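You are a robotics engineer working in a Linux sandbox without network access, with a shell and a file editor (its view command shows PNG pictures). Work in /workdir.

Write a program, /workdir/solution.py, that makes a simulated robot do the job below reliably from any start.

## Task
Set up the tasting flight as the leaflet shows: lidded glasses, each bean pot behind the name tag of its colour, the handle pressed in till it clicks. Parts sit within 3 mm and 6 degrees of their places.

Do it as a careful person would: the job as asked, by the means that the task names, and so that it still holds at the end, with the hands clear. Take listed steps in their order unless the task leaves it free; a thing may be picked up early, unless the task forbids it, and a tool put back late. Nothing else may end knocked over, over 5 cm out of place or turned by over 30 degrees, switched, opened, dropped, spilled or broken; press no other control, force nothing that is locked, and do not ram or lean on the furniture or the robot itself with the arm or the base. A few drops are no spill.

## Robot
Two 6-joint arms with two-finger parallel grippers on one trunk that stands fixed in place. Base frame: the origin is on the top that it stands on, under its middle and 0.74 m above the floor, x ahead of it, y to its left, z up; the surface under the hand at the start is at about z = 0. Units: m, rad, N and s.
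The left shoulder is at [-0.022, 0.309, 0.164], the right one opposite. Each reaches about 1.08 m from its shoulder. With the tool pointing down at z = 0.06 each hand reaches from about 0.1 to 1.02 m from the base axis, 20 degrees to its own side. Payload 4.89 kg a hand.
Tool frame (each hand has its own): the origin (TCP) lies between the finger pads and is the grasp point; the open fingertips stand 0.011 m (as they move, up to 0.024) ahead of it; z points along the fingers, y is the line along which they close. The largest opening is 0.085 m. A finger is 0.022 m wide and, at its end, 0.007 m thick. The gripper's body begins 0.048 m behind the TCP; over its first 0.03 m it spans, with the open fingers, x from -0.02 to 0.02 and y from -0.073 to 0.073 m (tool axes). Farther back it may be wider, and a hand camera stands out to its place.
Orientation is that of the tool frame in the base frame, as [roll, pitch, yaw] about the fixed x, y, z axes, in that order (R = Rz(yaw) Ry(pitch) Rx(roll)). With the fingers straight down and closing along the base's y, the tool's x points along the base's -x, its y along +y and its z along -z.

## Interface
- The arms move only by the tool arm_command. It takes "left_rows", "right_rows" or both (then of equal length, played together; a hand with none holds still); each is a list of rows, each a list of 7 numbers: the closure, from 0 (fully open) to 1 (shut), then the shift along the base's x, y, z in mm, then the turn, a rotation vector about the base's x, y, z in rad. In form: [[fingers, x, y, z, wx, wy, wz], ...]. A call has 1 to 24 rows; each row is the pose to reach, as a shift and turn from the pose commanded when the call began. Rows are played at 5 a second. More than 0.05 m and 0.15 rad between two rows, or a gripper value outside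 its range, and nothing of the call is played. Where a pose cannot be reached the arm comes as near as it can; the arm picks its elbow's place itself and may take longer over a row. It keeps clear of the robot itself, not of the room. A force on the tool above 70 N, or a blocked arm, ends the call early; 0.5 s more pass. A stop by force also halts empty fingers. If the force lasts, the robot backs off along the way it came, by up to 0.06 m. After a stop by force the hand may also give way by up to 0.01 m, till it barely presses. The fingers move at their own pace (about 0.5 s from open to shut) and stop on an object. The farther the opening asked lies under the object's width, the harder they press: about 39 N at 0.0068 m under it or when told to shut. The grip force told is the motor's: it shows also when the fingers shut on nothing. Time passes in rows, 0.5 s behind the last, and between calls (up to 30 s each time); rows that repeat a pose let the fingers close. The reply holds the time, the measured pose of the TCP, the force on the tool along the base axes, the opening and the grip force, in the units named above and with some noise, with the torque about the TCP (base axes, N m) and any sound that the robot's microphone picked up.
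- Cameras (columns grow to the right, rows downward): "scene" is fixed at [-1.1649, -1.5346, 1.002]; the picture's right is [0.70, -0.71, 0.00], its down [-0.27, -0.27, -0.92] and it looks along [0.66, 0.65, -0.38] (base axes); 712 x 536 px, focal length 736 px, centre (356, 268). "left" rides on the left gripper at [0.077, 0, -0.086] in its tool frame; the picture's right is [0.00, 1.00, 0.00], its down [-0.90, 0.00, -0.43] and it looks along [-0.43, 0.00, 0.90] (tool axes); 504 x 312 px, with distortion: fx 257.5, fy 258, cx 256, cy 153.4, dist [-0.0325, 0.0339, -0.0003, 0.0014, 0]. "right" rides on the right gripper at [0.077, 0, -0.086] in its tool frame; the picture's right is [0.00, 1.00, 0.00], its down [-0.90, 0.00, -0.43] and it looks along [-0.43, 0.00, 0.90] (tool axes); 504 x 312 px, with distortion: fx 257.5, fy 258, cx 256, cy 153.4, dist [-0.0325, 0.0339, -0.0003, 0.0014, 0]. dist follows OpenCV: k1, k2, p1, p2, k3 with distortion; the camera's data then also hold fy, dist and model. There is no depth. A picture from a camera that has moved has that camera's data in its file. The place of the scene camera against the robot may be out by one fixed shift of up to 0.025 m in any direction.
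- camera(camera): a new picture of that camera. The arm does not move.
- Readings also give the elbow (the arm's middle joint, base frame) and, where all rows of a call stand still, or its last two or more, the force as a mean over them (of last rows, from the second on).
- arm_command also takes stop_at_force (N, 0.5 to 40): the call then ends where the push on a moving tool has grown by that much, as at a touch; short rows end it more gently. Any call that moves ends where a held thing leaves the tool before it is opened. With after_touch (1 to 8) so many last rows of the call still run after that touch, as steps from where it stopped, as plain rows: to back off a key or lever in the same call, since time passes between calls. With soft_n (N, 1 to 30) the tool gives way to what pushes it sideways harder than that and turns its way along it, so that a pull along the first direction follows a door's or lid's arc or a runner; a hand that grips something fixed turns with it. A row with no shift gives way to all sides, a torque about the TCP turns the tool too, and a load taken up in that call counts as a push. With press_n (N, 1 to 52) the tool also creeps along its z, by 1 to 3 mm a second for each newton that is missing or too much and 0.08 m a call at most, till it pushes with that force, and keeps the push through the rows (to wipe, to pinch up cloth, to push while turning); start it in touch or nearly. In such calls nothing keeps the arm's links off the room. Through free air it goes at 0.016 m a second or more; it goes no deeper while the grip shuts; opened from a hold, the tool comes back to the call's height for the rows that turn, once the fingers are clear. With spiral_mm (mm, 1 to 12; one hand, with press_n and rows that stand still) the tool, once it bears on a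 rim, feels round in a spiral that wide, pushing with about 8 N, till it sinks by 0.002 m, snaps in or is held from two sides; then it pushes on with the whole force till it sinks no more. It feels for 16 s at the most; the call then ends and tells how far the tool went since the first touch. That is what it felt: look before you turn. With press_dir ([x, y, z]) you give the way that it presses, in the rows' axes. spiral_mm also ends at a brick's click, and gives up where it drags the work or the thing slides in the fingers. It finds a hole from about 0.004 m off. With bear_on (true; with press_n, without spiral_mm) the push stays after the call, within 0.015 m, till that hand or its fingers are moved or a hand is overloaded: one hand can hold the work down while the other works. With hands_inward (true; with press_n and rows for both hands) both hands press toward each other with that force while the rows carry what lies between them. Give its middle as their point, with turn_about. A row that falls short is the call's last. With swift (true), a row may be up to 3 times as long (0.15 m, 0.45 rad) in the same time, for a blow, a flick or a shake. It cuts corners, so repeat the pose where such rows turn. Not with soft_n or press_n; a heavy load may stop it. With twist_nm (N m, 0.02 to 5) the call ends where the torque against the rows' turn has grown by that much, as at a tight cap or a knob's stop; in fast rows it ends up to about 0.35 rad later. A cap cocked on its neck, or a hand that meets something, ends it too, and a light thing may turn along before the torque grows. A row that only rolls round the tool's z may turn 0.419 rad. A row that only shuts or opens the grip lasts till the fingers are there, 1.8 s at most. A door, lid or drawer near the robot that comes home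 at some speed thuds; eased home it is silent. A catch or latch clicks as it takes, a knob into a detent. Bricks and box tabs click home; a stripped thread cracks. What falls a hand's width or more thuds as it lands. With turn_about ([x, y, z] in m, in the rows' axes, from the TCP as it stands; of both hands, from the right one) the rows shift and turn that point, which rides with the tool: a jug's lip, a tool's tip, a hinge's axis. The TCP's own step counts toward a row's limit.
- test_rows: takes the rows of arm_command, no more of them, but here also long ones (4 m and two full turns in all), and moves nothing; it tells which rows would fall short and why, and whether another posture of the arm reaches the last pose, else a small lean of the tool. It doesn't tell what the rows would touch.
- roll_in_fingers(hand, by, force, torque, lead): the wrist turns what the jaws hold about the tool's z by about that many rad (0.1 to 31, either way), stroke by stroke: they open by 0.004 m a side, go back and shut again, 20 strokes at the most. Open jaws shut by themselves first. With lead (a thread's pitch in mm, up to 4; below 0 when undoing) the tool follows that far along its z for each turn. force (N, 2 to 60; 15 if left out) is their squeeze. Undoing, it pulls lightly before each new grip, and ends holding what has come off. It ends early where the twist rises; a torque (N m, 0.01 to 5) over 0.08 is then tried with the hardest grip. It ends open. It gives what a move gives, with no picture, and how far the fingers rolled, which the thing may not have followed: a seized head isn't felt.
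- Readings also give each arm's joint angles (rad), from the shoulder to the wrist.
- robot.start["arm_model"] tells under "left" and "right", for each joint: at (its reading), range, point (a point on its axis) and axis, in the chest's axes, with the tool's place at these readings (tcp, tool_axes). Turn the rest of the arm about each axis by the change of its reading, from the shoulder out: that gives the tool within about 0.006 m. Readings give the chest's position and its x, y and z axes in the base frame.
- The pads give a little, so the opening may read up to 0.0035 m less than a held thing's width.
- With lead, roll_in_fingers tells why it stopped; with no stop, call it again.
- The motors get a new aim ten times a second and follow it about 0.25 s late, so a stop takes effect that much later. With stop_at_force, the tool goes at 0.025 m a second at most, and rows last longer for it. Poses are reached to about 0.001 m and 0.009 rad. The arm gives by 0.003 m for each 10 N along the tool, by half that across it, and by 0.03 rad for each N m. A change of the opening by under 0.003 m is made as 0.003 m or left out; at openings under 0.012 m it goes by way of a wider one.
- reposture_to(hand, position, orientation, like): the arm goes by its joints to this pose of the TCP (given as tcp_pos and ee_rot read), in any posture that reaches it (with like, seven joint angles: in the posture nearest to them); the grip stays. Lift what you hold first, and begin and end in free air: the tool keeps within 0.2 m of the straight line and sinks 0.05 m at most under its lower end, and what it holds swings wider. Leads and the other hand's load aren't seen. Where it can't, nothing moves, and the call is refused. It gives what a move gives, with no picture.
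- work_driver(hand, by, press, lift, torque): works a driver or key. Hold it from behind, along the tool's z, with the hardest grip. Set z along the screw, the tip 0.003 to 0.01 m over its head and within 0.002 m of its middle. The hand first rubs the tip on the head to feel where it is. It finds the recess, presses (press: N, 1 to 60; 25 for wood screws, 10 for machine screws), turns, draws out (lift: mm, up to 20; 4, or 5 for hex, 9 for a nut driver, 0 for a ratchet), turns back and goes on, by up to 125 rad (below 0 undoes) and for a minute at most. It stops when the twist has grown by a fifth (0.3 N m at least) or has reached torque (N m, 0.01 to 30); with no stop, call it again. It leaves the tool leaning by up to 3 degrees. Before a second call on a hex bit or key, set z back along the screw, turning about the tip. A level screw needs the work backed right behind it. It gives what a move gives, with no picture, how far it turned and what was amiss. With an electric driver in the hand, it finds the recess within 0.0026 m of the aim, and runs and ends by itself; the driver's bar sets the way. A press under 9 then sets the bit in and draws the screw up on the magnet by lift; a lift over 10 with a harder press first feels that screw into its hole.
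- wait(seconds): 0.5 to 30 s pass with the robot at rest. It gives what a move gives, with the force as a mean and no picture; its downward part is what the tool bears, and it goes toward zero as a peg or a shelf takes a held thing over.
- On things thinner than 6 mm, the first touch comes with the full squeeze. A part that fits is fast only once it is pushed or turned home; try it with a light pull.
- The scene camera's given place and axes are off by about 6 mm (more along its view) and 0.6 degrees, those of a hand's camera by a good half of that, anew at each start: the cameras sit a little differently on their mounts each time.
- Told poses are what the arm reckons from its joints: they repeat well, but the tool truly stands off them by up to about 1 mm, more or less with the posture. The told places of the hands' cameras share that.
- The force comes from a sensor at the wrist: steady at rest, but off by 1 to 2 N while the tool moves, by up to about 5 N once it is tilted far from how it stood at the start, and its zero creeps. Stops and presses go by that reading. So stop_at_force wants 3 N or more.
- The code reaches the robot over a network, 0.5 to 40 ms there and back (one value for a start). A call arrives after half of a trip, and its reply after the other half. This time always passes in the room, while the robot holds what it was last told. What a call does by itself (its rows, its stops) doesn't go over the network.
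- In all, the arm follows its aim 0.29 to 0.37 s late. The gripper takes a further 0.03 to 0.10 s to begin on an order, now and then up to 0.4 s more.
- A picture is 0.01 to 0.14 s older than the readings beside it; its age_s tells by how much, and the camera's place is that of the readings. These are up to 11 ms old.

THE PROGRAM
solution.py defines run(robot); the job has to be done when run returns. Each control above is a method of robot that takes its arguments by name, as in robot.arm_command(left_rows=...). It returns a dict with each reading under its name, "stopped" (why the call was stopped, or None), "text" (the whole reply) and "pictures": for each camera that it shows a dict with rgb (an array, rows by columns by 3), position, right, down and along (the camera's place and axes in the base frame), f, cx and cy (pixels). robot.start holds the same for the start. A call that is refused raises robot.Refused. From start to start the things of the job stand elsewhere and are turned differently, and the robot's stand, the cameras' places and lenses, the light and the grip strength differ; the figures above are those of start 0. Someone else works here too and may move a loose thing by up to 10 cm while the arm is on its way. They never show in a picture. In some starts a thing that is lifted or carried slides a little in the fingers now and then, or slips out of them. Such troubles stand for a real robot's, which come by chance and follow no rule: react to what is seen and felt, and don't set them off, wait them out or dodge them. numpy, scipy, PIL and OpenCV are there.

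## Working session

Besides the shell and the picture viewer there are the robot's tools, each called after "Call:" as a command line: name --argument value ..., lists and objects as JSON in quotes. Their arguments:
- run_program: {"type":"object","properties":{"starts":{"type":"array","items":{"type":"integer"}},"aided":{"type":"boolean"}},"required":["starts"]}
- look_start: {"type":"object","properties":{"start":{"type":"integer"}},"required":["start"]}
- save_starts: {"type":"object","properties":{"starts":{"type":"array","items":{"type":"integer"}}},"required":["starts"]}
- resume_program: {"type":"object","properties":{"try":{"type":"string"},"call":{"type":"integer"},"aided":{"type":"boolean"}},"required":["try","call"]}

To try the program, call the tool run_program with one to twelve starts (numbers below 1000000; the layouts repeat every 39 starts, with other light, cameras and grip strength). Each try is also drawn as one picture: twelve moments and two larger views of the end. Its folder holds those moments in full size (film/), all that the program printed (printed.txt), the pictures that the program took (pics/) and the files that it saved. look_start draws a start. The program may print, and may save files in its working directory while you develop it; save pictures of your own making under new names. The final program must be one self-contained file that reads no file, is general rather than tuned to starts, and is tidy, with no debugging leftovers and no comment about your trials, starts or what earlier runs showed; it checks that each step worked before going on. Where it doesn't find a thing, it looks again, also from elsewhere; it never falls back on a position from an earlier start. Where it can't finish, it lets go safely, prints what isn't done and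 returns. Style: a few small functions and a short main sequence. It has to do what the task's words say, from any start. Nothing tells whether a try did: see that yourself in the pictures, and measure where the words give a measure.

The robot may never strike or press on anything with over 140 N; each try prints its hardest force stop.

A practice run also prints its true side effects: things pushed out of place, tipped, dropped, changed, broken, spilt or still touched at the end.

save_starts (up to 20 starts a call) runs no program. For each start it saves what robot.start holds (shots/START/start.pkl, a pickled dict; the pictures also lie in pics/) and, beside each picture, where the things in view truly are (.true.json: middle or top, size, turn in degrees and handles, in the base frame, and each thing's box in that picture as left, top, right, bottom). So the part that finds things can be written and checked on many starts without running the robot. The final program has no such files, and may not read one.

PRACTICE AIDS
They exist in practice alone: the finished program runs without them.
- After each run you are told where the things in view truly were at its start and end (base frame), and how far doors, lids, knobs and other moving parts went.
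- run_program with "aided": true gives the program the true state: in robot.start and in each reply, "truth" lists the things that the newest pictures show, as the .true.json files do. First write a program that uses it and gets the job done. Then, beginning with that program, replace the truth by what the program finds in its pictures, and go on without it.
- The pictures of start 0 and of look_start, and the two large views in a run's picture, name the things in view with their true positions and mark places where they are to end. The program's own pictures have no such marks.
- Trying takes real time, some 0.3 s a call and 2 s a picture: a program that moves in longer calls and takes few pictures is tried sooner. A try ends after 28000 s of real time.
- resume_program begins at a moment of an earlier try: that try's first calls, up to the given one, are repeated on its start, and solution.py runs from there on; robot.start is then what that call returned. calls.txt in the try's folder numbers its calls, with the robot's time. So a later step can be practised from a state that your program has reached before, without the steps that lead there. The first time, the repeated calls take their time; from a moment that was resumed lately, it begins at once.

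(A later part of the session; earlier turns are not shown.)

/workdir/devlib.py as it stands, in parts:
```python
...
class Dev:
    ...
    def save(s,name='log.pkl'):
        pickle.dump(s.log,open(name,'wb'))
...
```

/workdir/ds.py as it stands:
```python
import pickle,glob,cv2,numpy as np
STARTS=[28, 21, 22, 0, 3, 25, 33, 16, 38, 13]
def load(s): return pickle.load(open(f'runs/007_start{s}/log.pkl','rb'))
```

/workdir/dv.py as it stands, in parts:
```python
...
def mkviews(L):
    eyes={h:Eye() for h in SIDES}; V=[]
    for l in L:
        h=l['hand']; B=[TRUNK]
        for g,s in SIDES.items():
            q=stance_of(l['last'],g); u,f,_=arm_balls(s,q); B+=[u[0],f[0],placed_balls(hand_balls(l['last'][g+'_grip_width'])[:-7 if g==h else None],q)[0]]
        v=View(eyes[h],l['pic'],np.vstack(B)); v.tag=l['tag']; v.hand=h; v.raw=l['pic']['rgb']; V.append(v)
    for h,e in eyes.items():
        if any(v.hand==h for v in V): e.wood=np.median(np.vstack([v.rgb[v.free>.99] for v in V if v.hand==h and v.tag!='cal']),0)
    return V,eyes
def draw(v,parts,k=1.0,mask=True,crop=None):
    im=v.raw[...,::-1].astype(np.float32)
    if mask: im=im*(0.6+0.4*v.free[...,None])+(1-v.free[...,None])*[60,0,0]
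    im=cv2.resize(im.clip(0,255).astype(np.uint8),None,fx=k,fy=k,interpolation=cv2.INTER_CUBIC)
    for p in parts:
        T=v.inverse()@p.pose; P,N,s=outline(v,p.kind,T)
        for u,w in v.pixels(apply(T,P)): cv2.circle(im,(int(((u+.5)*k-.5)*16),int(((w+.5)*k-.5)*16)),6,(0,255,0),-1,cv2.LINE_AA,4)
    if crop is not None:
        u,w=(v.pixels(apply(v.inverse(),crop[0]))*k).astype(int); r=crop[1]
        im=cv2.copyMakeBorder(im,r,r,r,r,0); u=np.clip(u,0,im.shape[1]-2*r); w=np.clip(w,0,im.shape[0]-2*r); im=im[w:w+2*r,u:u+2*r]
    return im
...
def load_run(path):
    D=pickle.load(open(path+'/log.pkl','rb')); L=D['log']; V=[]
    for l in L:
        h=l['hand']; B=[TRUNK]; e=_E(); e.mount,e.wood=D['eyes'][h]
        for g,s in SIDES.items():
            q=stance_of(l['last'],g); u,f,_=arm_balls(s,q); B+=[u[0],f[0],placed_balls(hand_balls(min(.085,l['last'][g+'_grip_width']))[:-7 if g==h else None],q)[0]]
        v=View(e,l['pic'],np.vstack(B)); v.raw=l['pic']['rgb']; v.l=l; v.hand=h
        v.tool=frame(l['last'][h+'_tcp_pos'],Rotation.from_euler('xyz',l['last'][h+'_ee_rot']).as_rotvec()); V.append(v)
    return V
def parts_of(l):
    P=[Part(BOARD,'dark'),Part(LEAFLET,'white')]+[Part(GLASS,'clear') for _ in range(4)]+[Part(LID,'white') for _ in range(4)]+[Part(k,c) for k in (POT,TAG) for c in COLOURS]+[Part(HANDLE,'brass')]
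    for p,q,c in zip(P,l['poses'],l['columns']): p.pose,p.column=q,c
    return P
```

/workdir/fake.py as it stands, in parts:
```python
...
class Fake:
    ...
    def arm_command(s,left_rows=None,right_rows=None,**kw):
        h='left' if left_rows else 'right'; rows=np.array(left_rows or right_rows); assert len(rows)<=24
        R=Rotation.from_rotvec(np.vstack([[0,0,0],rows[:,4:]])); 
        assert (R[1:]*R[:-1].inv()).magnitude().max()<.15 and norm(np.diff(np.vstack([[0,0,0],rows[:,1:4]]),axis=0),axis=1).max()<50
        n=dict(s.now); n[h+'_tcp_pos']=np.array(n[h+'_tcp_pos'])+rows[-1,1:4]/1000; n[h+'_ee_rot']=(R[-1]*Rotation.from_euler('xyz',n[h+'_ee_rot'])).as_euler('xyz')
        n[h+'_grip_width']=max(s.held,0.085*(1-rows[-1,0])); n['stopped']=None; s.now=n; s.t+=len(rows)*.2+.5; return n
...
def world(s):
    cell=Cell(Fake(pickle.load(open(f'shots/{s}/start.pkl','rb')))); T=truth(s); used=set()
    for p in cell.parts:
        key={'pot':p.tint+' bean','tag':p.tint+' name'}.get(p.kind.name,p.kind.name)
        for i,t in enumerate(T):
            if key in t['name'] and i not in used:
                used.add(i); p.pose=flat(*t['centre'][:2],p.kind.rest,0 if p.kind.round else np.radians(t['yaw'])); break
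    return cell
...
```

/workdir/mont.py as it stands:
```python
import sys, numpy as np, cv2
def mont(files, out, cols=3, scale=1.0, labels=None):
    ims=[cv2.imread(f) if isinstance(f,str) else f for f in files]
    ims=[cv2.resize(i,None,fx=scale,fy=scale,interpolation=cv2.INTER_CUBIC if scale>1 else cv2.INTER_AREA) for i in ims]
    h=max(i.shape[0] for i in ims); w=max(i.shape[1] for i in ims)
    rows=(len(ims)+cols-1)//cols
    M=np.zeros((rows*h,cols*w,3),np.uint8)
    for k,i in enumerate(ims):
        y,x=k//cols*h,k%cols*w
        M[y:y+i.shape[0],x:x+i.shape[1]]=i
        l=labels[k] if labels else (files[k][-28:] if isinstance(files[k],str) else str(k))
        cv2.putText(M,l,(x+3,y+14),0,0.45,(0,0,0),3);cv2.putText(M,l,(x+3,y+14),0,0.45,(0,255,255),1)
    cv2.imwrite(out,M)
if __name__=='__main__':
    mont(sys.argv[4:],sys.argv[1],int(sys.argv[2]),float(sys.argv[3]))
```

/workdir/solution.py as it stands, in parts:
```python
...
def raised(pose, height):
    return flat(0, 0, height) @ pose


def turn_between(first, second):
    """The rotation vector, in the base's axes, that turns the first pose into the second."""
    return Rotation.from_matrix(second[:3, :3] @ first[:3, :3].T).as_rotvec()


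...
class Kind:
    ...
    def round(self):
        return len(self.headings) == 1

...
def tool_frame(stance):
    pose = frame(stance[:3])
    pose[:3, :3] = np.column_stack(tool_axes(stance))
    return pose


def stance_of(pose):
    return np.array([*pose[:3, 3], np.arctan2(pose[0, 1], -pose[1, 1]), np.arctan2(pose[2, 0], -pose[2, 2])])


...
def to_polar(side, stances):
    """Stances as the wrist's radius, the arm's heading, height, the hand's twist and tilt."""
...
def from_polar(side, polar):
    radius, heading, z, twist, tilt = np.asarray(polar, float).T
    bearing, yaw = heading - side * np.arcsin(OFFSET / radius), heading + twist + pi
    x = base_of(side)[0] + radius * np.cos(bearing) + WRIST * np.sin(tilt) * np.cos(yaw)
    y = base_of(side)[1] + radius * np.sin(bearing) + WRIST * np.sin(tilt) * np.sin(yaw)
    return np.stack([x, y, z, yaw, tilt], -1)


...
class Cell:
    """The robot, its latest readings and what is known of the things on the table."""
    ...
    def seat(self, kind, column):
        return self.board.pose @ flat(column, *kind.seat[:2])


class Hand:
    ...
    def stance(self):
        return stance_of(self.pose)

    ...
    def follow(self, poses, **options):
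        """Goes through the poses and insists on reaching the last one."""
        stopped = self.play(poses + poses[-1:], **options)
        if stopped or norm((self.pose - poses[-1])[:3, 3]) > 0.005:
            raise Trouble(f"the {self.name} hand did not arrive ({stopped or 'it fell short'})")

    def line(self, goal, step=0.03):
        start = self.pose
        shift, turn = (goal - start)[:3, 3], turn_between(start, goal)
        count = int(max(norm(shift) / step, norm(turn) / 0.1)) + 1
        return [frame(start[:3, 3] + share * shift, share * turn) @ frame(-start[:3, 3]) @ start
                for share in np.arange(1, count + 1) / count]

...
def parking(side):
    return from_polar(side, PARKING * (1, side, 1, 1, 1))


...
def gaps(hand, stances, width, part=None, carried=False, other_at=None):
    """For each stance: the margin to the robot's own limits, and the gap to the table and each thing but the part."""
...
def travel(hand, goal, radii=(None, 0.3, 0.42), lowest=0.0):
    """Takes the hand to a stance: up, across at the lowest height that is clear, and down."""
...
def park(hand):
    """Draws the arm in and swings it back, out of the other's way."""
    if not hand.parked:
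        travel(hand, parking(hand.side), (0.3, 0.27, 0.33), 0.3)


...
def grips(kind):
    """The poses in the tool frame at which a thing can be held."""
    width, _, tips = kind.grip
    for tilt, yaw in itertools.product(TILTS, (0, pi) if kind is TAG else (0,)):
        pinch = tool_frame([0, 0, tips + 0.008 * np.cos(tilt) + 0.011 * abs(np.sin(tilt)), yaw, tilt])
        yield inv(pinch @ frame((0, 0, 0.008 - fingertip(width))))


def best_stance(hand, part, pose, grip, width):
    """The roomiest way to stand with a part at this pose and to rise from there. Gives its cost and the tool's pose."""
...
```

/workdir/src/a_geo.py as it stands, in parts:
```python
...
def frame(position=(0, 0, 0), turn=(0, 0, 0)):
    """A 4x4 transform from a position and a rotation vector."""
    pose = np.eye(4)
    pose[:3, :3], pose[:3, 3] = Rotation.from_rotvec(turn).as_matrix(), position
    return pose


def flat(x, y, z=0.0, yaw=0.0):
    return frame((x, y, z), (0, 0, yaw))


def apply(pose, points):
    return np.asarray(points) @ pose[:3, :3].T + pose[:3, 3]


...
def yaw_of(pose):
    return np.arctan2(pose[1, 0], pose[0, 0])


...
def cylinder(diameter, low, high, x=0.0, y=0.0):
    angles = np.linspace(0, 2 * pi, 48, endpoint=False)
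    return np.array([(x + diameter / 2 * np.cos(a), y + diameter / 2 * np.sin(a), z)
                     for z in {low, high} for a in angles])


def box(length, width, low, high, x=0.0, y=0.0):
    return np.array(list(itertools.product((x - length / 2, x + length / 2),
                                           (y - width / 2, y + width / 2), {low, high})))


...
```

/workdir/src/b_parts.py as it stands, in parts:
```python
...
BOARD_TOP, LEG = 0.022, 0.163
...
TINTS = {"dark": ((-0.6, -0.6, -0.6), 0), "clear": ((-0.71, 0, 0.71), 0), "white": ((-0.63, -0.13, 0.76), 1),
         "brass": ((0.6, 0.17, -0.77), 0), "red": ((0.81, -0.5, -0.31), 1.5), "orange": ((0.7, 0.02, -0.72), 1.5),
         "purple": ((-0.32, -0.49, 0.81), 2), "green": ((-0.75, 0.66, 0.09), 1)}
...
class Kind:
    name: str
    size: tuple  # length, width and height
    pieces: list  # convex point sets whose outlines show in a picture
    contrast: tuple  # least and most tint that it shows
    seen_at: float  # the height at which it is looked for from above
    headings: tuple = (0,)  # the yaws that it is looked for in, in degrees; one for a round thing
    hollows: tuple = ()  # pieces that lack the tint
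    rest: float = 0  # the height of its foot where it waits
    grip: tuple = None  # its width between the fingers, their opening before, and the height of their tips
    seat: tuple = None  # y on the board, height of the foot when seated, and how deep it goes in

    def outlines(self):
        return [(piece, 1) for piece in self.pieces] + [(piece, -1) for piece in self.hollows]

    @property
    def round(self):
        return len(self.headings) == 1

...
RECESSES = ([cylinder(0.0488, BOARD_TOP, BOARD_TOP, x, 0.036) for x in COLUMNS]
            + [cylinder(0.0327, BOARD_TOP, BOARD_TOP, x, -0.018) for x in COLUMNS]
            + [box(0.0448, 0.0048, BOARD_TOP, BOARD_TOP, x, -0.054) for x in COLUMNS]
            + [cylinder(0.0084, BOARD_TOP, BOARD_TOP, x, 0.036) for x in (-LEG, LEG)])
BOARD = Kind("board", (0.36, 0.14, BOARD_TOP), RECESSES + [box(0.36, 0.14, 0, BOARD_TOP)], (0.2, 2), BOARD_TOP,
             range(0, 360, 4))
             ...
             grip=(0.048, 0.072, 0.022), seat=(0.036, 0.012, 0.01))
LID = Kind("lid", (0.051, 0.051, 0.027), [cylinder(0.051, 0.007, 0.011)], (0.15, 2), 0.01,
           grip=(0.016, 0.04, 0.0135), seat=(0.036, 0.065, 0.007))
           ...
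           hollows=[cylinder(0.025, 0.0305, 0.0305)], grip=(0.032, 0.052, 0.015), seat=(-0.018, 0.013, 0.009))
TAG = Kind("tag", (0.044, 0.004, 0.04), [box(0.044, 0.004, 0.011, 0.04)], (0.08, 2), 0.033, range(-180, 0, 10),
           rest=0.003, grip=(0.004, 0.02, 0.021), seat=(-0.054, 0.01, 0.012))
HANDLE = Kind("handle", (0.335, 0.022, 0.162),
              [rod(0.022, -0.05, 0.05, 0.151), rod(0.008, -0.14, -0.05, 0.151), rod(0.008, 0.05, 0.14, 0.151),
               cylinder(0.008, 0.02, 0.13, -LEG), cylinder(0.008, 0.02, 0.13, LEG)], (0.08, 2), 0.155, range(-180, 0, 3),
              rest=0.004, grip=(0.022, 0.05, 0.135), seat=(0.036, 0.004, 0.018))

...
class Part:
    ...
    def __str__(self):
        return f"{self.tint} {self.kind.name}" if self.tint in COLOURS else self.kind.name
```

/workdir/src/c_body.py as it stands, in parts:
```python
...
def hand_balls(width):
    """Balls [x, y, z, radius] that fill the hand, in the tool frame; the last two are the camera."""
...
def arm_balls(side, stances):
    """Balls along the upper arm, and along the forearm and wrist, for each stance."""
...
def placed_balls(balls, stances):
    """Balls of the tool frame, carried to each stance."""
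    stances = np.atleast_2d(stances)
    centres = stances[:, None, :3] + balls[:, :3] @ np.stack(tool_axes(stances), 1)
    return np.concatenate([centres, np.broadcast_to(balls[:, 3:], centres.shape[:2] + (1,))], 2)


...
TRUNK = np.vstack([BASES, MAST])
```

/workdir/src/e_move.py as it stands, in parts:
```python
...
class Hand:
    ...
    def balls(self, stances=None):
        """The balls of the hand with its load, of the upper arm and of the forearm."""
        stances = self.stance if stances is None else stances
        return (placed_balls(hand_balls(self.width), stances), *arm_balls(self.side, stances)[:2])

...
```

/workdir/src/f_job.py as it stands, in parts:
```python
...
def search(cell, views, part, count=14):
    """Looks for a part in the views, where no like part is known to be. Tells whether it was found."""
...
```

View /workdir/v/a.png

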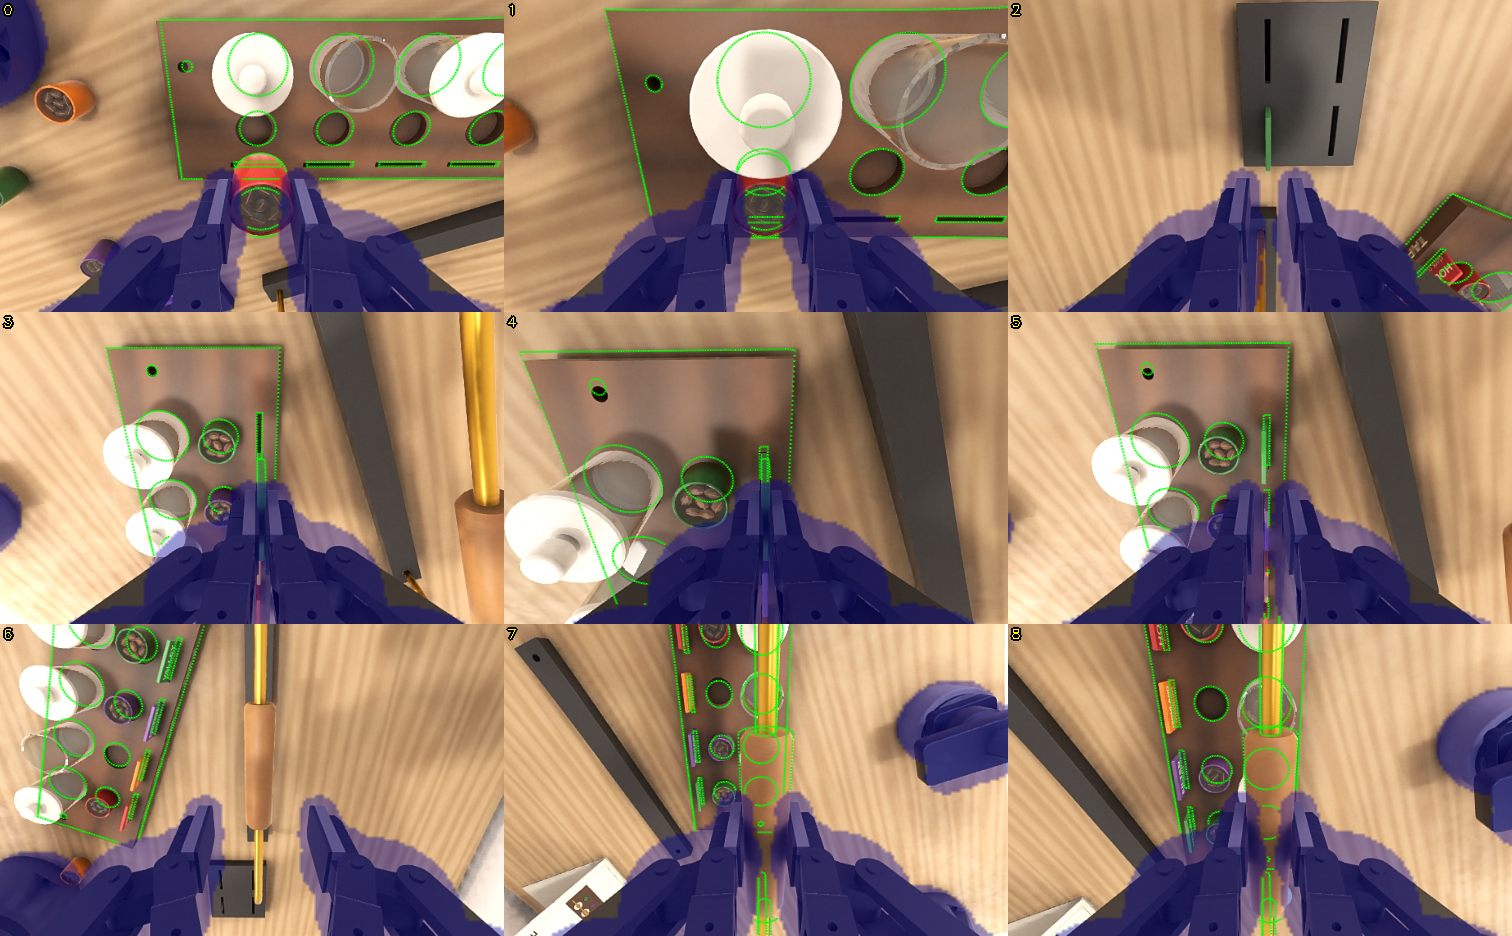

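```bash
cd /workdir && cat > mkplans.py <<'E'
import fake, pickle
from fake import *
out=[]
for s in range(39):
    cell=world(s)
    for part,col in cell.jobs:
        if part.pose is None: continue
        w,o,_=part.kind.grip
        for h in cell.hands:
            for grip in grips(part.kind):
                for pose,wd in ((part.pose,o),(cell.seat(part.kind,col),w+.012)):
                    c,t=best_stance(h,part,pose,grip,wd)
                    if c<3:
                        q=stance_of(t); m=gaps(h,q[None],wd,part,other_at=parking(-h.side))[0][0]
                        if m<0.02: out.append((*(q*(1,h.side,1,h.side,1)),wd,m))
        part.column,part.pose=col,cell.seat(part.kind,col)
A=np.array(out); print(A.shape); rng=np.random.default_rng(0); np.save('plans.npy',A[rng.permutation(len(A))[:700]])
E
time python3 mkplans.py
cat src/[a-e]_*.py > solution.py; python3 - <<'E' >> solution.py
import numpy as np
A=np.load('/workdir/plans.npy')
print("PLANS=np.array(",A.round(4).tolist(),")")
print('''
import pickle
def run(robot):
    np.set_printoptions(suppress=True, precision=1, linewidth=200)
    cell=Cell(robot); L,R=cell.hands
    for hand in cell.hands: hand.follow(hand.line(raised(hand.pose, max(0, 0.32 - hand.stance[2]))))
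    park(R); travel(L,np.array([.3,.1,.3,2.0,0]))
    def err(g): return np.r_[(L.pose-g)[:3,3],turn_between(g,L.pose)]*1000
    g=tool_frame([.3,.1,.3,2.0,0]); print('arrive',err(g))
    for k in range(3):
        cell.readings=robot.arm_command(left_rows=[[0]*7]*2); print('zero',err(g))
    for k in range(12):
        cell.readings=robot.arm_command(left_rows=[[0,0,0,0,0,0,.002 if k<6 else -.002]]*2); print('yaw',err(g))
    for k in range(8):
        cell.readings=robot.arm_command(left_rows=[[0,.4 if k<4 else -.4,0,0,0,0,0]]*2); print('x',err(g))
    for k in range(5):
        L.follow(L.line(g)); print('settle',err(g))
    travel(L,np.array([.36,.25,.3,pi,0])); res=[]
    for q in PLANS:
        a,b=to_polar(1,L.stance),to_polar(1,q[:5]); c=b.copy(); c[2]=.3; d=b.copy(); d[2]+=.08
        P=[tool_frame(s) for s in from_polar(1,np.vstack([np.linspace(a,c,9)[1:],d,np.linspace(d,b,5)[1:]]))]
        st=L.pose; turns=[]; 
        try: t=robot.test_rows(left_rows=[[1-q[5]/.085,*(1000*(p-st)[:3,3]).tolist(),*turn_between(st,p).tolist()] for p in P])['text']
        except robot.Refused as e: t='REFUSED '+str(e)
        res.append((q,t))
    pickle.dump(res,open('reach.pkl','wb')); print(sum(t.startswith('every') for q,t in res),len(res))
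''')
E
python3 -c "import solution"
```

```text
Still running in the background as job /tmp/bash_jobs.1000/49a12e245f89 (pid 3010).
```

Call:
run_program --starts '[0]'

```text
start 0: the program ran to its end; ended at 71 s after 734 calls; force stops 0; side effects: none; picture: runs/009_start0/film.png
truly, at the start (base frame, m): flight board middle [0.265, -0.008, 0.011], turned -85.0 degrees; tasting glass middle [0.051, 0.136, 0.03], turned -73.0 degrees; aroma lid middle [0.323, 0.249, 0.014], turned -71.0 degrees; red bean pot middle [0.314, -0.233, 0.016], turned 20.0 degrees; red name tag middle [0.397, -0.296, 0.023], turned -79.0 degrees; tasting glass middle [0.118, 0.209, 0.03], turned -98.0 degrees; aroma lid middle [0.211, 0.334, 0.014], turned -63.0 degrees; orange bean pot middle [0.159, -0.183, 0.016], turned -51.0 degrees; orange name tag middle [0.452, -0.286, 0.023], turned -79.0 degrees; tasting glass middle [0.123, 0.287, 0.03], turned -64.0 degrees; aroma lid middle [0.384, 0.299, 0.014], turned -79.0 degrees; purple bean pot middle [0.342, -0.353, 0.016], turned 13.0 degrees; purple name tag middle [0.385, -0.233, 0.023], turned -79.0 degrees; tasting glass middle [0.239, 0.232, 0.03], turned -67.0 degrees; aroma lid middle [0.352, 0.407, 0.014], turned -84.0 degrees; green bean pot middle [0.132, -0.251, 0.016], turned 64.0 degrees
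truly, at the end (base frame, m): flight board middle [0.265, -0.008, 0.011], turned -85.0 degrees; tasting glass middle [0.051, 0.136, 0.03], turned -73.0 degrees; aroma lid middle [0.323, 0.249, 0.014], turned -71.0 degrees; red name tag middle [0.397, -0.296, 0.023], turned -79.0 degrees; tasting glass middle [0.118, 0.209, 0.03], turned -98.0 degrees; aroma lid middle [0.211, 0.334, 0.014], turned -63.0 degrees; orange bean pot middle [0.159, -0.183, 0.016], turned -51.0 degrees; orange name tag middle [0.452, -0.286, 0.023], turned -79.0 degrees; tasting glass middle [0.123, 0.287, 0.03], turned -64.0 degrees; aroma lid middle [0.384, 0.299, 0.014], turned -79.0 degrees; purple bean pot middle [0.342, -0.353, 0.016], turned 13.0 degrees; purple name tag middle [0.385, -0.233, 0.023], turned -79.0 degrees; tasting glass middle [0.239, 0.232, 0.03], turned -67.0 degrees; aroma lid middle [0.352, 0.407, 0.014], turned -84.0 degrees; green bean pot middle [0.132, -0.251, 0.016], turned 64.0 degrees; green name tag middle [0.44, -0.223, 0.023], turned -79.0 degrees
arrive [ 0.7  0.2 -0.6 -1.5  3.3 -0. ]
zero [ 0.7  0.2 -0.1 -1.5  3.3 -0. ]
zero [ 0.7  0.2 -0.1 -1.5  3.3 -0. ]
zero [ 0.7  0.2 -0.1 -1.5  3.3 -0. ]
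yaw [ 0.7  0.2 -0.1 -1.5  3.3 -0. ]
yaw [ 0.7  0.2 -0.1 -1.5  3.3 -0. ]
yaw [ 0.7  0.2 -0.1 -1.5  3.3 -0. ]
yaw [ 0.7  0.2 -0.1 -1.5  3.3  9. ]
yaw [ 0.7  0.2 -0.1 -1.5  3.3  9. ]
yaw [ 0.7  0.2 -0.1 -1.5  3.3  9. ]
yaw [ 0.7  0.2 -0.1 -1.5  3.3  9. ]
yaw [ 0.7  0.2 -0.1 -1.5  3.3  9. ]
yaw [ 0.7  0.2 -0.1 -1.5  3.3  9. ]
yaw [ 0.7  0.2 -0.1 -1.5  3.3  9. ]
yaw [ 0.7  0.2 -0.1 -1.5  3.3 -0. ]
yaw [ 0.7  0.2 -0.1 -1.5  3.3 -0. ]
x [ 0.7  0.2 -0.1 -1.5  3.3 -0. ]
x [ 0.7  0.2 -0.1 -1.5  3.3 -0. ]
x [ 1.9 -0.1  0.2 -1.5  3.3 -0. ]
x [ 1.8 -0.1  0.2 -1.5  3.3 -0. ]
x [ 1.8 -0.1  0.2 -1.5  3.3 -0. ]
x [ 1.8 -0.1  0.2 -1.5  3.3 -0. ]
x [ 1.8 -0.1  0.2 -1.5  3.3 -0. ]
x [ 0.3  0.  -0.1 -1.5  3.3 -0. ]
settle [ 0.3 -0.1 -0.1  4.6 -2.9 -0. ]
settle [ 0.3  0.  -0.1 -1.5  3.3 -0. ]
settle [ 0.3  0.  -0.1 -1.5  3.3 -0. ]
settle [-0.8  0.6 -0.2 -1.  -9.9  0. ]
settle [ 0.3 -0.2  0.9 -1.5  3.3 -0. ]
573 700
```

```bash
cd /workdir && cat > t12.py <<'E'
from dv import *
import re,collections
R=pickle.load(open('runs/009_start0/reach.pkl','rb'))
def gap(a,b): return (np.linalg.norm(a[:,None,:3]-b[None,:,:3],axis=2)-a[:,None,3]-b[None,:,3]).min(1)
print(collections.Counter(re.sub(r'[\d.]+','#',t)[:150] for q,t in R).most_common(8))
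print([t for q,t in R if not t.startswith('every')][:2])
rows=[]; oth=arm_balls(-1,parking(-1))[0][0]
for q,t in R:
    ok=t.startswith('every'); first=0 if ok else int(re.search(r'row (\d+)',t).group(1))
    H=placed_balls(hand_balls(q[5]),q[:5])[0]; u,f,span=arm_balls(1,q[:5])
    g=[gap(H,TRUNK[:4]),gap(H,np.vstack([TRUNK[4:8],oth])),gap(H,TRUNK[8:]),gap(H,u[0])]
    rows.append([first,*q[:6],to_polar(1,q[:5])[3],span[0]]+[x[sl].min() for x in g for sl in (slice(0,18),slice(18,23),slice(23,25))]+[gap(f[0],TRUNK[8:]).min()])
A=np.array(rows); np.set_printoptions(precision=3); names='span ownbase_f b c otherbase_f b c mast_f b c upper_f b c fore-mast'.split()
M=A[:,8:].copy(); M[:,0]-=.142; k=M.argmin(1)
for j in set(k):
    S=A[k==j]; v=M[k==j,j]; ok=S[:,0]==0; bad=S[:,0]>=9
    print(j,names[j],'ok',ok.sum(),'bad',bad.sum(),'early',(~ok&~bad).sum(),'ok range',v[ok].min(initial=1).round(3),'bad values',np.sort(v[bad])[::-1][:10])
B=A[A[:,0]>=9]; print(B[np.argsort(-M[A[:,0]>=9].min(1))][:14])
E
python3 t12.py
```

```text
[('every row is in reach', 573), ('left hand would fall short: row #, #, #, #, #, # (row #: joint # at its end (# is at the shoulder); short by # m and # rad; another posture of the arm', 48), ('left hand would fall short: row #, #, #, #, #, #, # (row #: joint # at its end (# is at the shoulder); short by # m and # rad; another posture of the ', 26), ('left hand would fall short: row # (row #: joint # at its end (# is at the shoulder); short by # m and # rad; another posture of the arm reaches the la', 22), ("left hand would fall short: row #, #, #, #, # (row #: the arm would meet the robot's body; short by # m and # rad; another posture of the arm reaches ", 11), ("left hand would fall short: row #, # (row #: the arm would meet the robot's body; short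 by # m and # rad; no clear posture reaches the last pose from ", 8), ('left hand would fall short: row #, #, #, # (row #: the arm would meet the other arm; short by # m and # rad; no clear posture reaches the last pose fr', 3), ('left hand would fall short: row #, # (row #: joint # at its end (# is at the shoulder); short by # m and # rad; another posture of the arm reaches the', 3)]
['left hand would fall short: row 8 (row 8: joint 3 at its end (1 is at the shoulder); short by 0.038 m and 0.035 rad; another posture of the arm reaches the last pose)', 'left hand would fall short: row 7, 8, 9, 10, 11, 12, 13 (row 7: joint 6 at its end (1 is at the shoulder); short by 0.012 m and 0.768 rad; another posture of the arm reaches the last pose)']
0 span ok 211 bad 4 early 18 ok range 0.02 bad values [0.034 0.033 0.031 0.023]
1 ownbase_f ok 4 bad 3 early 3 ok range 0.065 bad values [0.031 0.027 0.024]
3 c ok 12 bad 4 early 0 ok range 0.021 bad values [0.032 0.029 0.027 0.022]
4 otherbase_f ok 21 bad 6 early 15 ok range 0.025 bad values [0.029 0.028 0.024 0.024 0.023 0.022]
5 b ok 37 bad 3 early 8 ok range 0.023 bad values [0.029 0.029 0.025]
6 c ok 49 bad 1 early 4 ok range 0.021 bad values [0.027]
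7 mast_f ok 115 bad 0 early 27 ok range 0.02 bad values []
8 b ok 24 bad 0 early 18 ok range 0.023 bad values []
9 c ok 36 bad 0 early 0 ok range 0.022 bad values []
10 upper_f ok 5 bad 1 early 2 ok range 0.04 bad values [0.059]
11 b ok 0 bad 1 early 0 ok range 1.0 bad values [0.039]
12 c ok 8 bad 2 early 0 ok range 0.024 bad values [0.04  0.039]
13 fore-mast ok 51 bad 0 early 7 ok range 0.02 bad values []
[[ 9.     0.151  0.23   0.058  0.174 -0.6    0.06  -2.829  0.22   0.081  0.113  0.169  0.525  0.556  0.606  0.18   0.213  0.277  0.059  0.062  0.141  0.286]
 [ 9.     0.249  0.266  0.057 -2.112  0.6    0.016  0.636  0.198  0.106  0.124  0.149  0.613  0.646  0.602  0.289  0.315  0.275  0.047  0.055  0.04   0.277]
 [ 9.     0.102  0.211  0.058  0.14  -0.45   0.016 -2.659  0.187  0.082  0.101  0.149  0.504  0.523  0.568  0.145  0.165  0.223  0.039  0.039  0.116  0.235]
 [ 9.     0.251  0.267  0.056 -2.112  0.75   0.016  0.563  0.209  0.107  0.125  0.146  0.613  0.659  0.622  0.289  0.328  0.295  0.047  0.056  0.039  0.297]
 [ 9.     0.138  0.297  0.046 -1.309 -0.45   0.072  2.395  0.176  0.049  0.068  0.147  0.581  0.503  0.517  0.211  0.19   0.167  0.044  0.061  0.125  0.207]
 [ 9.     0.213  0.206  0.057 -2.112  0.6    0.016  0.858  0.175  0.117  0.123  0.167  0.545  0.579  0.535  0.221  0.245  0.207  0.038  0.049  0.055  0.304]
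 [ 9.     0.167  0.326  0.046  2.618  0.6    0.072 -0.403  0.208  0.049  0.078  0.032  0.594  0.598  0.657  0.238  0.267  0.302  0.059  0.066  0.033  0.28 ]
 [ 9.     0.184  0.353  0.046 -0.785 -0.45   0.072  2.394  0.173  0.046  0.064  0.144  0.626  0.61   0.623  0.267  0.287  0.294  0.04   0.056  0.121  0.277]
 [ 9.     0.152  0.502  0.04  -2.356  0.75   0.052 -0.458  0.214  0.031  0.072  0.033  0.816  0.861  0.834  0.44   0.496  0.47   0.062  0.072  0.046  0.313]
 [11.     0.195 -0.381  0.041  1.047 -0.3    0.052 -0.929  0.655  0.671  0.643  0.635  0.03   0.029  0.111  0.309  0.313  0.298  0.476  0.348  0.456  0.207]
 [10.     0.25  -0.39   0.04   1.309 -0.15   0.052 -0.681  0.697  0.705  0.687  0.651  0.051  0.029  0.109  0.349  0.353  0.32   0.473  0.361  0.429  0.212]
 [11.     0.146  0.262  0.104  1.745  0.15   0.028 -0.943  0.201  0.084  0.077  0.029  0.57   0.551  0.632  0.208  0.206  0.284  0.032  0.051  0.057  0.225]
 [11.     0.177 -0.359  0.041  1.047 -0.3    0.052 -0.918  0.629  0.647  0.618  0.609  0.029  0.039  0.117  0.282  0.286  0.269  0.479  0.344  0.458  0.2  ]
 [12.     0.195 -0.377  0.041  1.309 -0.6    0.052 -0.71   0.585  0.659  0.555  0.6    0.028  0.059  0.128  0.296  0.255  0.263  0.485  0.301  0.463  0.152]]
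```

```bash
cd /workdir && mkdir -p old && cp -r src old/src008 && python3 - <<'E'
import re
p='src/b_parts.py'; s=open(p).read()
s=s.replace('''    rest: float = 0  # the height of its foot where it waits
''','''    rest: float = 0  # the height of its foot where it waits
    holder: float = 0  # the height of the holder that it waits in
''')
s=s.replace('''    def outlines(self):
        return [(piece, 1) for piece in self.pieces] + [(piece, -1) for piece in self.hollows]

''','')
s=s.replace('''LID = Kind("lid", (0.051, 0.051, 0.027), [cylinder(0.051, 0.007, 0.011)],''','''LID = Kind("lid", (0.051, 0.051, 0.027), [cylinder(0.051, 0.007, 0.011)],''')
s=s.replace('''[box(0.044, 0.004, 0.011, 0.04)], (0.08, 2), 0.033, range(-180, 0, 10),
           rest=0.003,''','''[box(0.044, 0.004, 0, 0.04)], (0.08, 2), 0.033, range(-180, 0, 10),
           rest=0.003, holder=0.014,''')
s=s.replace('''cylinder(0.008, 0.02, 0.13, -LEG), cylinder(0.008, 0.02, 0.13, LEG)]''','''cylinder(0.008, 0, 0.13, -LEG), cylinder(0.008, 0, 0.13, LEG)]''')
s=s.replace('''rest=0.004, grip=(0.022''','''rest=0.004, holder=0.024, grip=(0.022''')
s=s.replace('''else self.kind.name
''','''else self.kind.name

    def outlines(self, pose):
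        """The pieces at a pose, less what is sunk in a holder or the board, each with the sign of its tint."""
        level = BOARD_TOP if self.column is not None else self.kind.holder * (pose[2, 2] > 0.9)
        return [(np.maximum(apply(pose, piece), (-np.inf, -np.inf, level)), sign)
                for pieces, sign in ((self.kind.pieces, 1), (self.kind.hollows, -1)) for piece in pieces]
''')
open(p,'w').write(s)
E
cat > src/d_see.py <<'E'


# ---------------------------------------------------------------- seeing

CELL = 0.0025
GRID = np.stack(np.meshgrid(np.arange(-0.15, 0.9, CELL), np.arange(-0.75, 0.75, CELL)), -1)
FAR, NEAR = (9, 6, 4, 3, 2), (6, 4, 3, 2)  # how many pixels off an edge is looked for, round by round


class View:
    """One picture of a hand camera, and what the robot's balls and the known things cover in it."""

    def __init__(self, eye, picture, balls, things):
        self.eye, self.told = eye, np.eye(4)
        self.told[:3] = np.column_stack([picture[key] for key in ("right", "down", "along", "position")])
        self.focal = np.array([picture["f"], picture.get("fy", picture["f"])])
        self.centre = np.array([picture["cx"], picture["cy"]])
        self.dist = picture.get("dist", np.zeros(5))
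        self.rgb = cv2.GaussianBlur(picture["rgb"].astype(np.float32), (0, 0), 0.7)
        height, width = self.rgb.shape[:2]
        rays = (np.dstack(np.meshgrid(np.arange(1, width, 3), np.arange(1, height, 3))) - self.centre) / self.focal
        rays = np.pad(rays, ((0, 0), (0, 0), (0, 1)), constant_values=1)
        centres = apply(self.inverse(), balls[:, :3])
        depth = rays / norm(rays, axis=2, keepdims=True) @ centres.T
        covered = (depth > 0) & (np.sum(centres ** 2, 1) - depth ** 2 < (balls[:, 3] + 0.004) ** 2)
        self.free = cv2.resize(np.float32(~covered.any(2)), (width, height))
        self.things = [(piece[:, 2].max(), thing, cv2.convexHull(np.int32(self.pixels(apply(self.inverse(), piece)))))
                       for thing in things for piece, _ in thing.outlines(thing.pose)]

    def inverse(self):
        return inv(self.told @ self.eye.mount)

    def pixels(self, points):
        """Where points given in the camera's frame fall in the picture."""
        depth = np.maximum(points[..., 2], 1e-3)
        x, y = points[..., 0] / depth, points[..., 1] / depth
        k1, k2, p1, p2, k3 = self.dist
        square = np.minimum(x * x + y * y, 2)
        gain = 1 + square * (k1 + square * (k2 + square * k3)) + 2 * (p1 * y + p2 * x).clip(-0.1, 0.1)
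        return (np.stack([x * gain + p2 * square, y * gain + p1 * square], -1) * self.focal + self.centre).clip(-2000, 2500)

    def layer(self, tint):
        """How strongly each pixel shows a tint; the table's wood gives zero."""
        weights, strictness = TINTS[tint]
        change = self.rgb / self.eye.wood - 1
        return np.float32(change @ weights - strictness * np.abs(change @ np.cross(weights, [0.577] * 3)))

    def cover(self, part):
        """For each pixel, the height under which other things may hide a part."""
        cover = np.zeros_like(self.free)
        for top, thing, hull in sorted(self.things, key=lambda entry: entry[0]):
            if thing is not part:
                cv2.polylines(cv2.fillConvexPoly(cover, hull, top), [hull], True, top, 5)
        return np.where(self.free > 0.99, cover, np.float32(9))


def sample(image, pixels, outside=0):
    return cv2.remap(image, np.float32(pixels), None, cv2.INTER_LINEAR, borderValue=outside)


def outline(view, pieces, cover, to_camera):
    """Points of the pieces that lie on their visible outlines, with the outward normals in the picture."""
    points, normals = [], []
    for piece, sign in pieces:
        corners = view.pixels(apply(to_camera, piece))
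        ring = cv2.convexHull(np.float32(corners), returnPoints=False)[:, 0]
        ring = np.append(ring, ring[0])
        sides = np.diff(corners[ring], axis=0)
        run = np.append(0, np.cumsum(norm(sides, axis=1) + 1e-9))
        marks = np.arange(0, run[-1], 2.5)
        points.append(np.column_stack([np.interp(marks, run, column) for column in piece[ring].T]))
        normals.append((sides / np.diff(run)[:, None])[np.searchsorted(run, marks, "right") - 1, ::-1] * (sign, -sign))
    points, normals = np.vstack(points)[:30000], np.vstack(normals)[:30000]
    shown = sample(cover, view.pixels(apply(to_camera, points))[None], 9)[0] < points[:, 2] + 0.003
    return points[shown], normals[shown], max(shown.mean() / 0.6, shown.sum() / 150)


def find_edges(layer, start, normals, reach, contrast):
    """For each outline pixel, the nearby place where the tint falls off outward, and how well that shows."""
    least, most = contrast
    steps = np.arange(-reach - 1.5, reach + 1.6, 0.5)
    profile = sample(layer, start[:, None] + steps[:, None] * normals[:, None])
    fall, steps = profile[:, :-4] - profile[:, 4:], steps[2:-2]
    best = 1 + np.argmax((np.minimum(fall, 3 * least + 0.1 * fall) * (1 - 0.5 * (steps / reach) ** 2))[:, 1:-1], 1)
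    before, peak, after = (fall[np.arange(len(best)), best + k] for k in (-1, 0, 1))
    shift = steps[best] + 0.25 * ((before - after) / np.minimum(before - 2 * peak + after, -1e-6)).clip(-2, 2)
    level = np.median(profile[:, :len(steps) // 2 + 2].max(1))
    return start + shift[:, None] * normals, (peak / least * 2).clip(0, 1) * (least / 2 < level < most)


def adjust(views, members, to_camera, priors, reaches):
    """Fits to_camera(values, view), which moves the members (part, pose) as one, to their edges.

    Gives the values and the share of the outlines that the pictures bear out.
    """
    values, stiffness = np.zeros(len(priors)), np.diag(np.asarray(priors, float) ** -2.0)
    cases = [(view, part.outlines(pose), view.cover(part), view.layer(part.tint), part.kind.contrast)
             for view in views for part, pose in members]
    for reach in reaches:
        found, weights, enough = [], [], 0
        for view, pieces, cover, layer, contrast in cases:
            points, normals, shown = outline(view, pieces, cover, to_camera(values, view))
            if shown > 0.15:
                aims, weight = find_edges(layer, view.pixels(apply(to_camera(values, view), points)), normals, reach, contrast)
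                found, weights, enough = found + [(view, points, normals, aims)], np.append(weights, weight), enough + shown
        if not found:
            return values, 0.0

        def misses(values):
            return np.concatenate([np.sum((view.pixels(apply(to_camera(values, view), points)) - aims) * normals, 1)
                                   for view, points, normals, aims in found])

        miss, step = misses(values), np.zeros(len(values))
        slopes = np.column_stack([(misses(values + 1e-6 * unit) - miss) / 1e-6 for unit in np.eye(len(values))])
        for scale in (reach, reach / 2, reach / 4, reach / 4):
            pull = slopes.T * weights ** 2 / (1 + ((miss + slopes @ step) / scale) ** 2) ** 2
            step = -np.linalg.solve(pull @ slopes + stiffness, pull @ miss + stiffness @ values)
        values = values + step
    return values, np.mean(weights * np.exp(-(miss + slopes @ step) ** 2 / 2)) * min(1, enough)


def locate(views, part, guess, reaches=FAR, riders=(), axes=np.eye(4), priors=None):
    """Moves a part, with any (part, pose) that ride on it, till it fits the views. Gives its pose and a score.

    The priors tell how far it may shift along and turn about each of the axes; unless given, it stays on its level.
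    """
    priors = np.array(priors or (0.02, 0.02, 0, 0, 0, 0 if part.kind.round and guess[2, 2] > 0.99 else 0.5))
    pivot = flat(*(apply(guess, part.kind.solid).mean(0) - axes[:3, 3])) @ axes
    inverses, back, units = {view: view.inverse() for view in views}, inv(pivot), np.eye(6)[priors > 0]

    def motion(values):
        return pivot @ frame(*np.split(values @ units, 2)) @ back

    values, score = adjust(views, [(part, guess), *riders], lambda values, view: inverses[view] @ motion(values),
                           priors[priors > 0], reaches)
    return motion(values) @ guess, score


def guesses(views, part, count):
    """The likeliest poses of a part, from matching its footprint with the views seen from above."""
    kind = part.kind
    plane = np.dstack([GRID, np.full(GRID.shape[:2], kind.seen_at)])
    total, seen = 0, 1e-3
    for view in views:
        pixels = view.pixels(apply(view.inverse(), plane))
        free = sample(view.free, pixels)
        total, seen = total + free * sample(view.layer(part.tint), pixels), seen + free
    least, most = kind.contrast
    above = np.float32(total / seen)
    above = above.clip(-least, 4 * least) * (cv2.dilate(cv2.blur(above, (9, 9)), np.ones((9, 9))) < 1.2 * most)
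    half = int(kind.size[0] * 0.6 / CELL) + 8
    yaws, answers = np.radians(kind.headings), []
    for yaw in yaws:
        footprint = np.zeros((2 * half + 1,) * 2, np.float32)
        for piece, sign in part.outlines(flat(0, 0, 0, yaw)):
            hull = cv2.convexHull(np.int32(16 * (piece[:, :2] / CELL + half)))
            footprint += cv2.fillConvexPoly(np.zeros_like(footprint), hull, sign, shift=4)
        kernel = cv2.GaussianBlur(footprint, (0, 0), 1) - cv2.GaussianBlur(footprint, (0, 0), 4)
        answers.append(cv2.filter2D(above, -1, kernel) / np.sum(kernel * footprint))
    best, turn = np.max(answers, 0), np.argmax(answers, 0)
    peaks = np.argwhere((best == cv2.dilate(best, np.ones((half // 2 + 3,) * 2))) & (best > least / 3))
    return [flat(*GRID[i, j], kind.rest, yaws[turn[i, j]]) for i, j in sorted(peaks, key=lambda at: -best[tuple(at)])[:count]]


def calibrate(views, board):
    """Finds how one camera sits on its hand, and with it the board, from views with the hand turned."""
    eye, back = views[0].eye, inv(board.pose)
    inverses = {view: view.inverse() for view in views}
    values, score = adjust(views, [(board, board.pose)], lambda values, view: frame(values[3:6], values[6:]) @ inverses[view]
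                           @ board.pose @ flat(*values[:2], 0, values[2]) @ back,
                           [0.02, 0.02, 0.1] + [0.005] * 3 + [0.01] * 3, (12, *FAR, 2))
    eye.mount = eye.mount @ inv(frame(values[3:6], values[6:]))
    board.pose = board.pose @ flat(*values[:2], 0, values[2])
    return score
E
python3 - <<'E'
s=open('/workdir/dv.py').read()
s=s.replace("View(eyes[h],l['pic'],np.vstack(B))","View(eyes[h],l['pic'],np.vstack(B),[])")
s=s.replace("T=v.inverse()@p.pose; P,N,s=outline(v,p.kind,T)","T=v.inverse(); P,N,s=outline(v,p.outlines(p.pose),v.cover(p),T)")
s=s.replace("""v=View(e,l['pic'],np.vstack(B)); v.raw=l['pic']['rgb']; v.l=l; v.hand=h
        v.tool=frame(l['last'][h+'_tcp_pos'],Rotation.from_euler('xyz',l['last'][h+'_ee_rot']).as_rotvec()); V.append(v)""",
"""tool=frame(l['last'][h+'_tcp_pos'],Rotation.from_euler('xyz',l['last'][h+'_ee_rot']).as_rotvec()); P=parts_of(l)
        if l['load'] is not None: P[l['load']].pose=tool@l['grip']
        v=View(e,l['pic'],np.vstack(B),[p for p in P[2:] if p.pose is not None]); v.raw=l['pic']['rgb']; v.l=l; v.hand=h; v.tool=tool; v.P=P; V.append(v)""")
open('/workdir/dv.py','w').write(s)
E
cat > t13.py <<'E'
from dv import *
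import sys
s=int(sys.argv[1]); V=load_run(f'runs/008_start{s}'); t0=time.time()
for i,v in enumerate(V):
    if i<14 or v.l['load'] is None: continue
    P=v.P; b=P[0]; riders=[(p,p.pose) for p in P if p.column is not None]
    pose,sc=locate([v],Part(replace(BOARD,pieces=RECESSES),'dark'),b.pose,NEAR,riders)
    p=P[v.l['load']]; 
    g,s2=locate([v],p,p.pose,NEAR,axes=v.tool,priors=(.001,.001,.0003,0,.003,0))
    g3,s3=locate([v],p,p.pose,FAR,axes=v.tool,priors=(.005,.001,.01,0,.1,0))
    f=lambda g:np.r_[(inv(v.tool)@g-inv(v.tool)@p.pose)[:3,3]*1000]
    print(i,f'{str(p):10s} board {sc:.2f}',(pose[:2,3]*1000).round(1),f'{yaw_of(pose):.4f} load {s2:.2f}',f(g).round(1),f'{s3:.2f}',f(g3).round(1),norm(turn_between(g3,p.pose)).round(3))
print(time.time()-t0)
E
python3 t13.py 13
```

```text
15 glass      board 0.98 [ 261.4 -105.3] 1.1857 load 0.84 [-0.9  0.3  0.4] 0.86 [-1.1  0.3 -0.1] 0.031
16 glass      board 0.97 [ 261.4 -105.2] 1.1849 load 0.85 [-0.8  0.5  0.3] 0.86 [-1.   0.6  0. ] 0.024
19 glass      board 0.91 [ 261.3 -105.5] 1.1815 load 0.81 [-0.4  0.3  0.2] 0.81 [-0.5  0.3  0.3] 0.007
20 glass      board 0.84 [ 261.4 -105.5] 1.1818 load 0.80 [-0.4  0.3  0.4] 0.83 [-0.7  0.3  0.2] 0.029
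23 glass      board 0.93 [ 261.1 -105.7] 1.1858 load 0.67 [-0.1  0.   0.3] 0.71 [-0.3 -0.   0.3] 0.018
24 glass      board 0.87 [ 261.2 -105.6] 1.1854 load 0.80 [-0.1  0.1  0.3] 0.82 [-0.3  0.2 -0. ] 0.025
27 glass      board 0.92 [ 260.9 -105.6] 1.1848 load 0.81 [-0.4  0.2  0.5] 0.84 [-0.7  0.2  0.7] 0.009
28 glass      board 0.85 [ 261.  -105.5] 1.1859 load 0.80 [-0.9  0.3  0.3] 0.82 [-1.1  0.3  0.2] 0.02
30 lid        board 0.92 [ 259.6 -107.4] 1.1986 load 0.90 [ 0.   0.4 -0.1] 0.90 [ 0.1  0.3 -0.7] 0.009
31 lid        board 0.94 [ 259.7 -107.3] 1.1984 load 0.83 [ 0.2  0.6 -0.1] 0.85 [ 0.4  0.6 -0.9] 0.002
35 lid        board 0.89 [ 259.6 -107.4] 1.1988 load 0.91 [ 0.5  0.3 -0. ] 0.91 [ 0.6  0.3 -0.3] 0.002
36 lid        board 0.84 [ 259.2 -107.6] 1.1985 load 0.88 [ 0.6  0.1 -0.1] 0.89 [ 1.   0.1 -0.4] 0.023
39 lid        board 0.85 [ 259.4 -107.5] 1.2002 load 0.90 [1.  0.5 0. ] 0.91 [ 1.1  0.5 -0.2] 0.001
40 lid        board 0.84 [ 259.3 -107.2] 1.1983 load 0.89 [ 1.1  0.5 -0. ] 0.89 [ 1.2  0.5 -0.6] 0.007
43 red pot    board 0.88 [ 259.8 -108.3] 1.1990 load 0.50 [1.  0.1 0. ] 0.51 [-2.7  0.4  2.1] 0.078
44 red pot    board 0.92 [ 259.7 -108.3] 1.2000 load 0.25 [ 1.5 -0.1  0.1] 0.26 [ 1.8  0.1 -0.6] 0.015
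48 purple pot board 0.81 [ 259.8 -108.6] 1.1984 load 0.41 [ 0.4  0.2 -0. ] 0.55 [ 1.9 -0.  -3.6] 0.071
49 purple pot board 0.68 [ 260.2 -108.4] 1.1952 load 0.23 [-0.1  0.2 -0. ] 0.37 [ 1.4  0.1 -3.5] 0.07
52 green pot  board 0.78 [ 259.9 -108.5] 1.1959 load 0.45 [1.5 0.  0. ] 0.50 [ 5.   0.2 -5.3] 0.041
53 green pot  board 0.62 [ 259.9 -108.1] 1.1964 load 0.47 [1.2 0.4 0.1] 0.51 [ 5.1  0.3 -5.9] 0.043
56 red tag    board 0.83 [ 260. -109.] 1.1949 load 0.42 [-0.8  0.2 -0. ] 0.43 [-1.3  0.2  0.5] 0.001
57 red tag    board 0.69 [ 260.4 -109.6] 1.1900 load 0.42 [-0.6  0.3 -0. ] 0.45 [-1.8  0.4  2.6] 0.009
60 orange tag board 0.81 [ 260. -109.] 1.1924 load 0.35 [-0.3  0.4 -0. ] 0.39 [-1.7  0.4 -1.9] 0.003
61 orange tag board 0.66 [ 259.8 -109. ] 1.1912 load 0.30 [-1. -0. -0.] 0.30 [-1.8  0.  -1.1] 0.009
64 purple tag board 0.79 [ 260.  -108.8] 1.1952 load 0.42 [-0.7  0.4 -0. ] 0.42 [-1.5  0.5  1.4] 0.004
65 purple tag board 0.71 [ 259.9 -109.1] 1.1889 load 0.44 [-0.6 -0.1 -0. ] 0.46 [-1.5 -0.   1.8] 0.0
68 green tag  board 0.65 [ 260.2 -108.5] 1.1996 load 0.42 [-0.5  0.1 -0. ] 0.42 [ 1.1 -0.1 -4.9] 0.016
69 green tag  board 0.55 [ 257.7 -107.8] 1.1756 load 0.40 [-0.8 -0.2 -0. ] 0.42 [-1.  -0.3 -1. ] 0.009
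72 handle     board 0.81 [ 259.7 -108.7] 1.2012 load 0.52 [-0.1  0.9  0.1] 0.62 [-5.9  0.9  6.2] 0.028
73 handle     board 0.79 [ 259.8 -108.6] 1.1988 load 0.58 [0.4 0.5 0.1] 0.62 [-5.5  0.5  5.6] 0.027
1.2149453163146973
```

```bash
cd /workdir && cat > t14.py <<'E'
from dv import *
V=load_run('runs/008_start13'); ims=[]
for i in (43,48,52,56,64,72):
    v=V[i]; p=v.P[v.l['load']]
    ims.append(draw(v,[p],3,mask=False,crop=(v.tool[:3,3]+[0,0,-.005],210)))
mont(ims,'v/a.png',3)
v=V[69]; P=v.P; mont([draw(v,[p for p in P if p.column is not None]+[P[0]],2.4)],'v/b.png',1)
E
python3 t14.py
```

```text
(no output)
```

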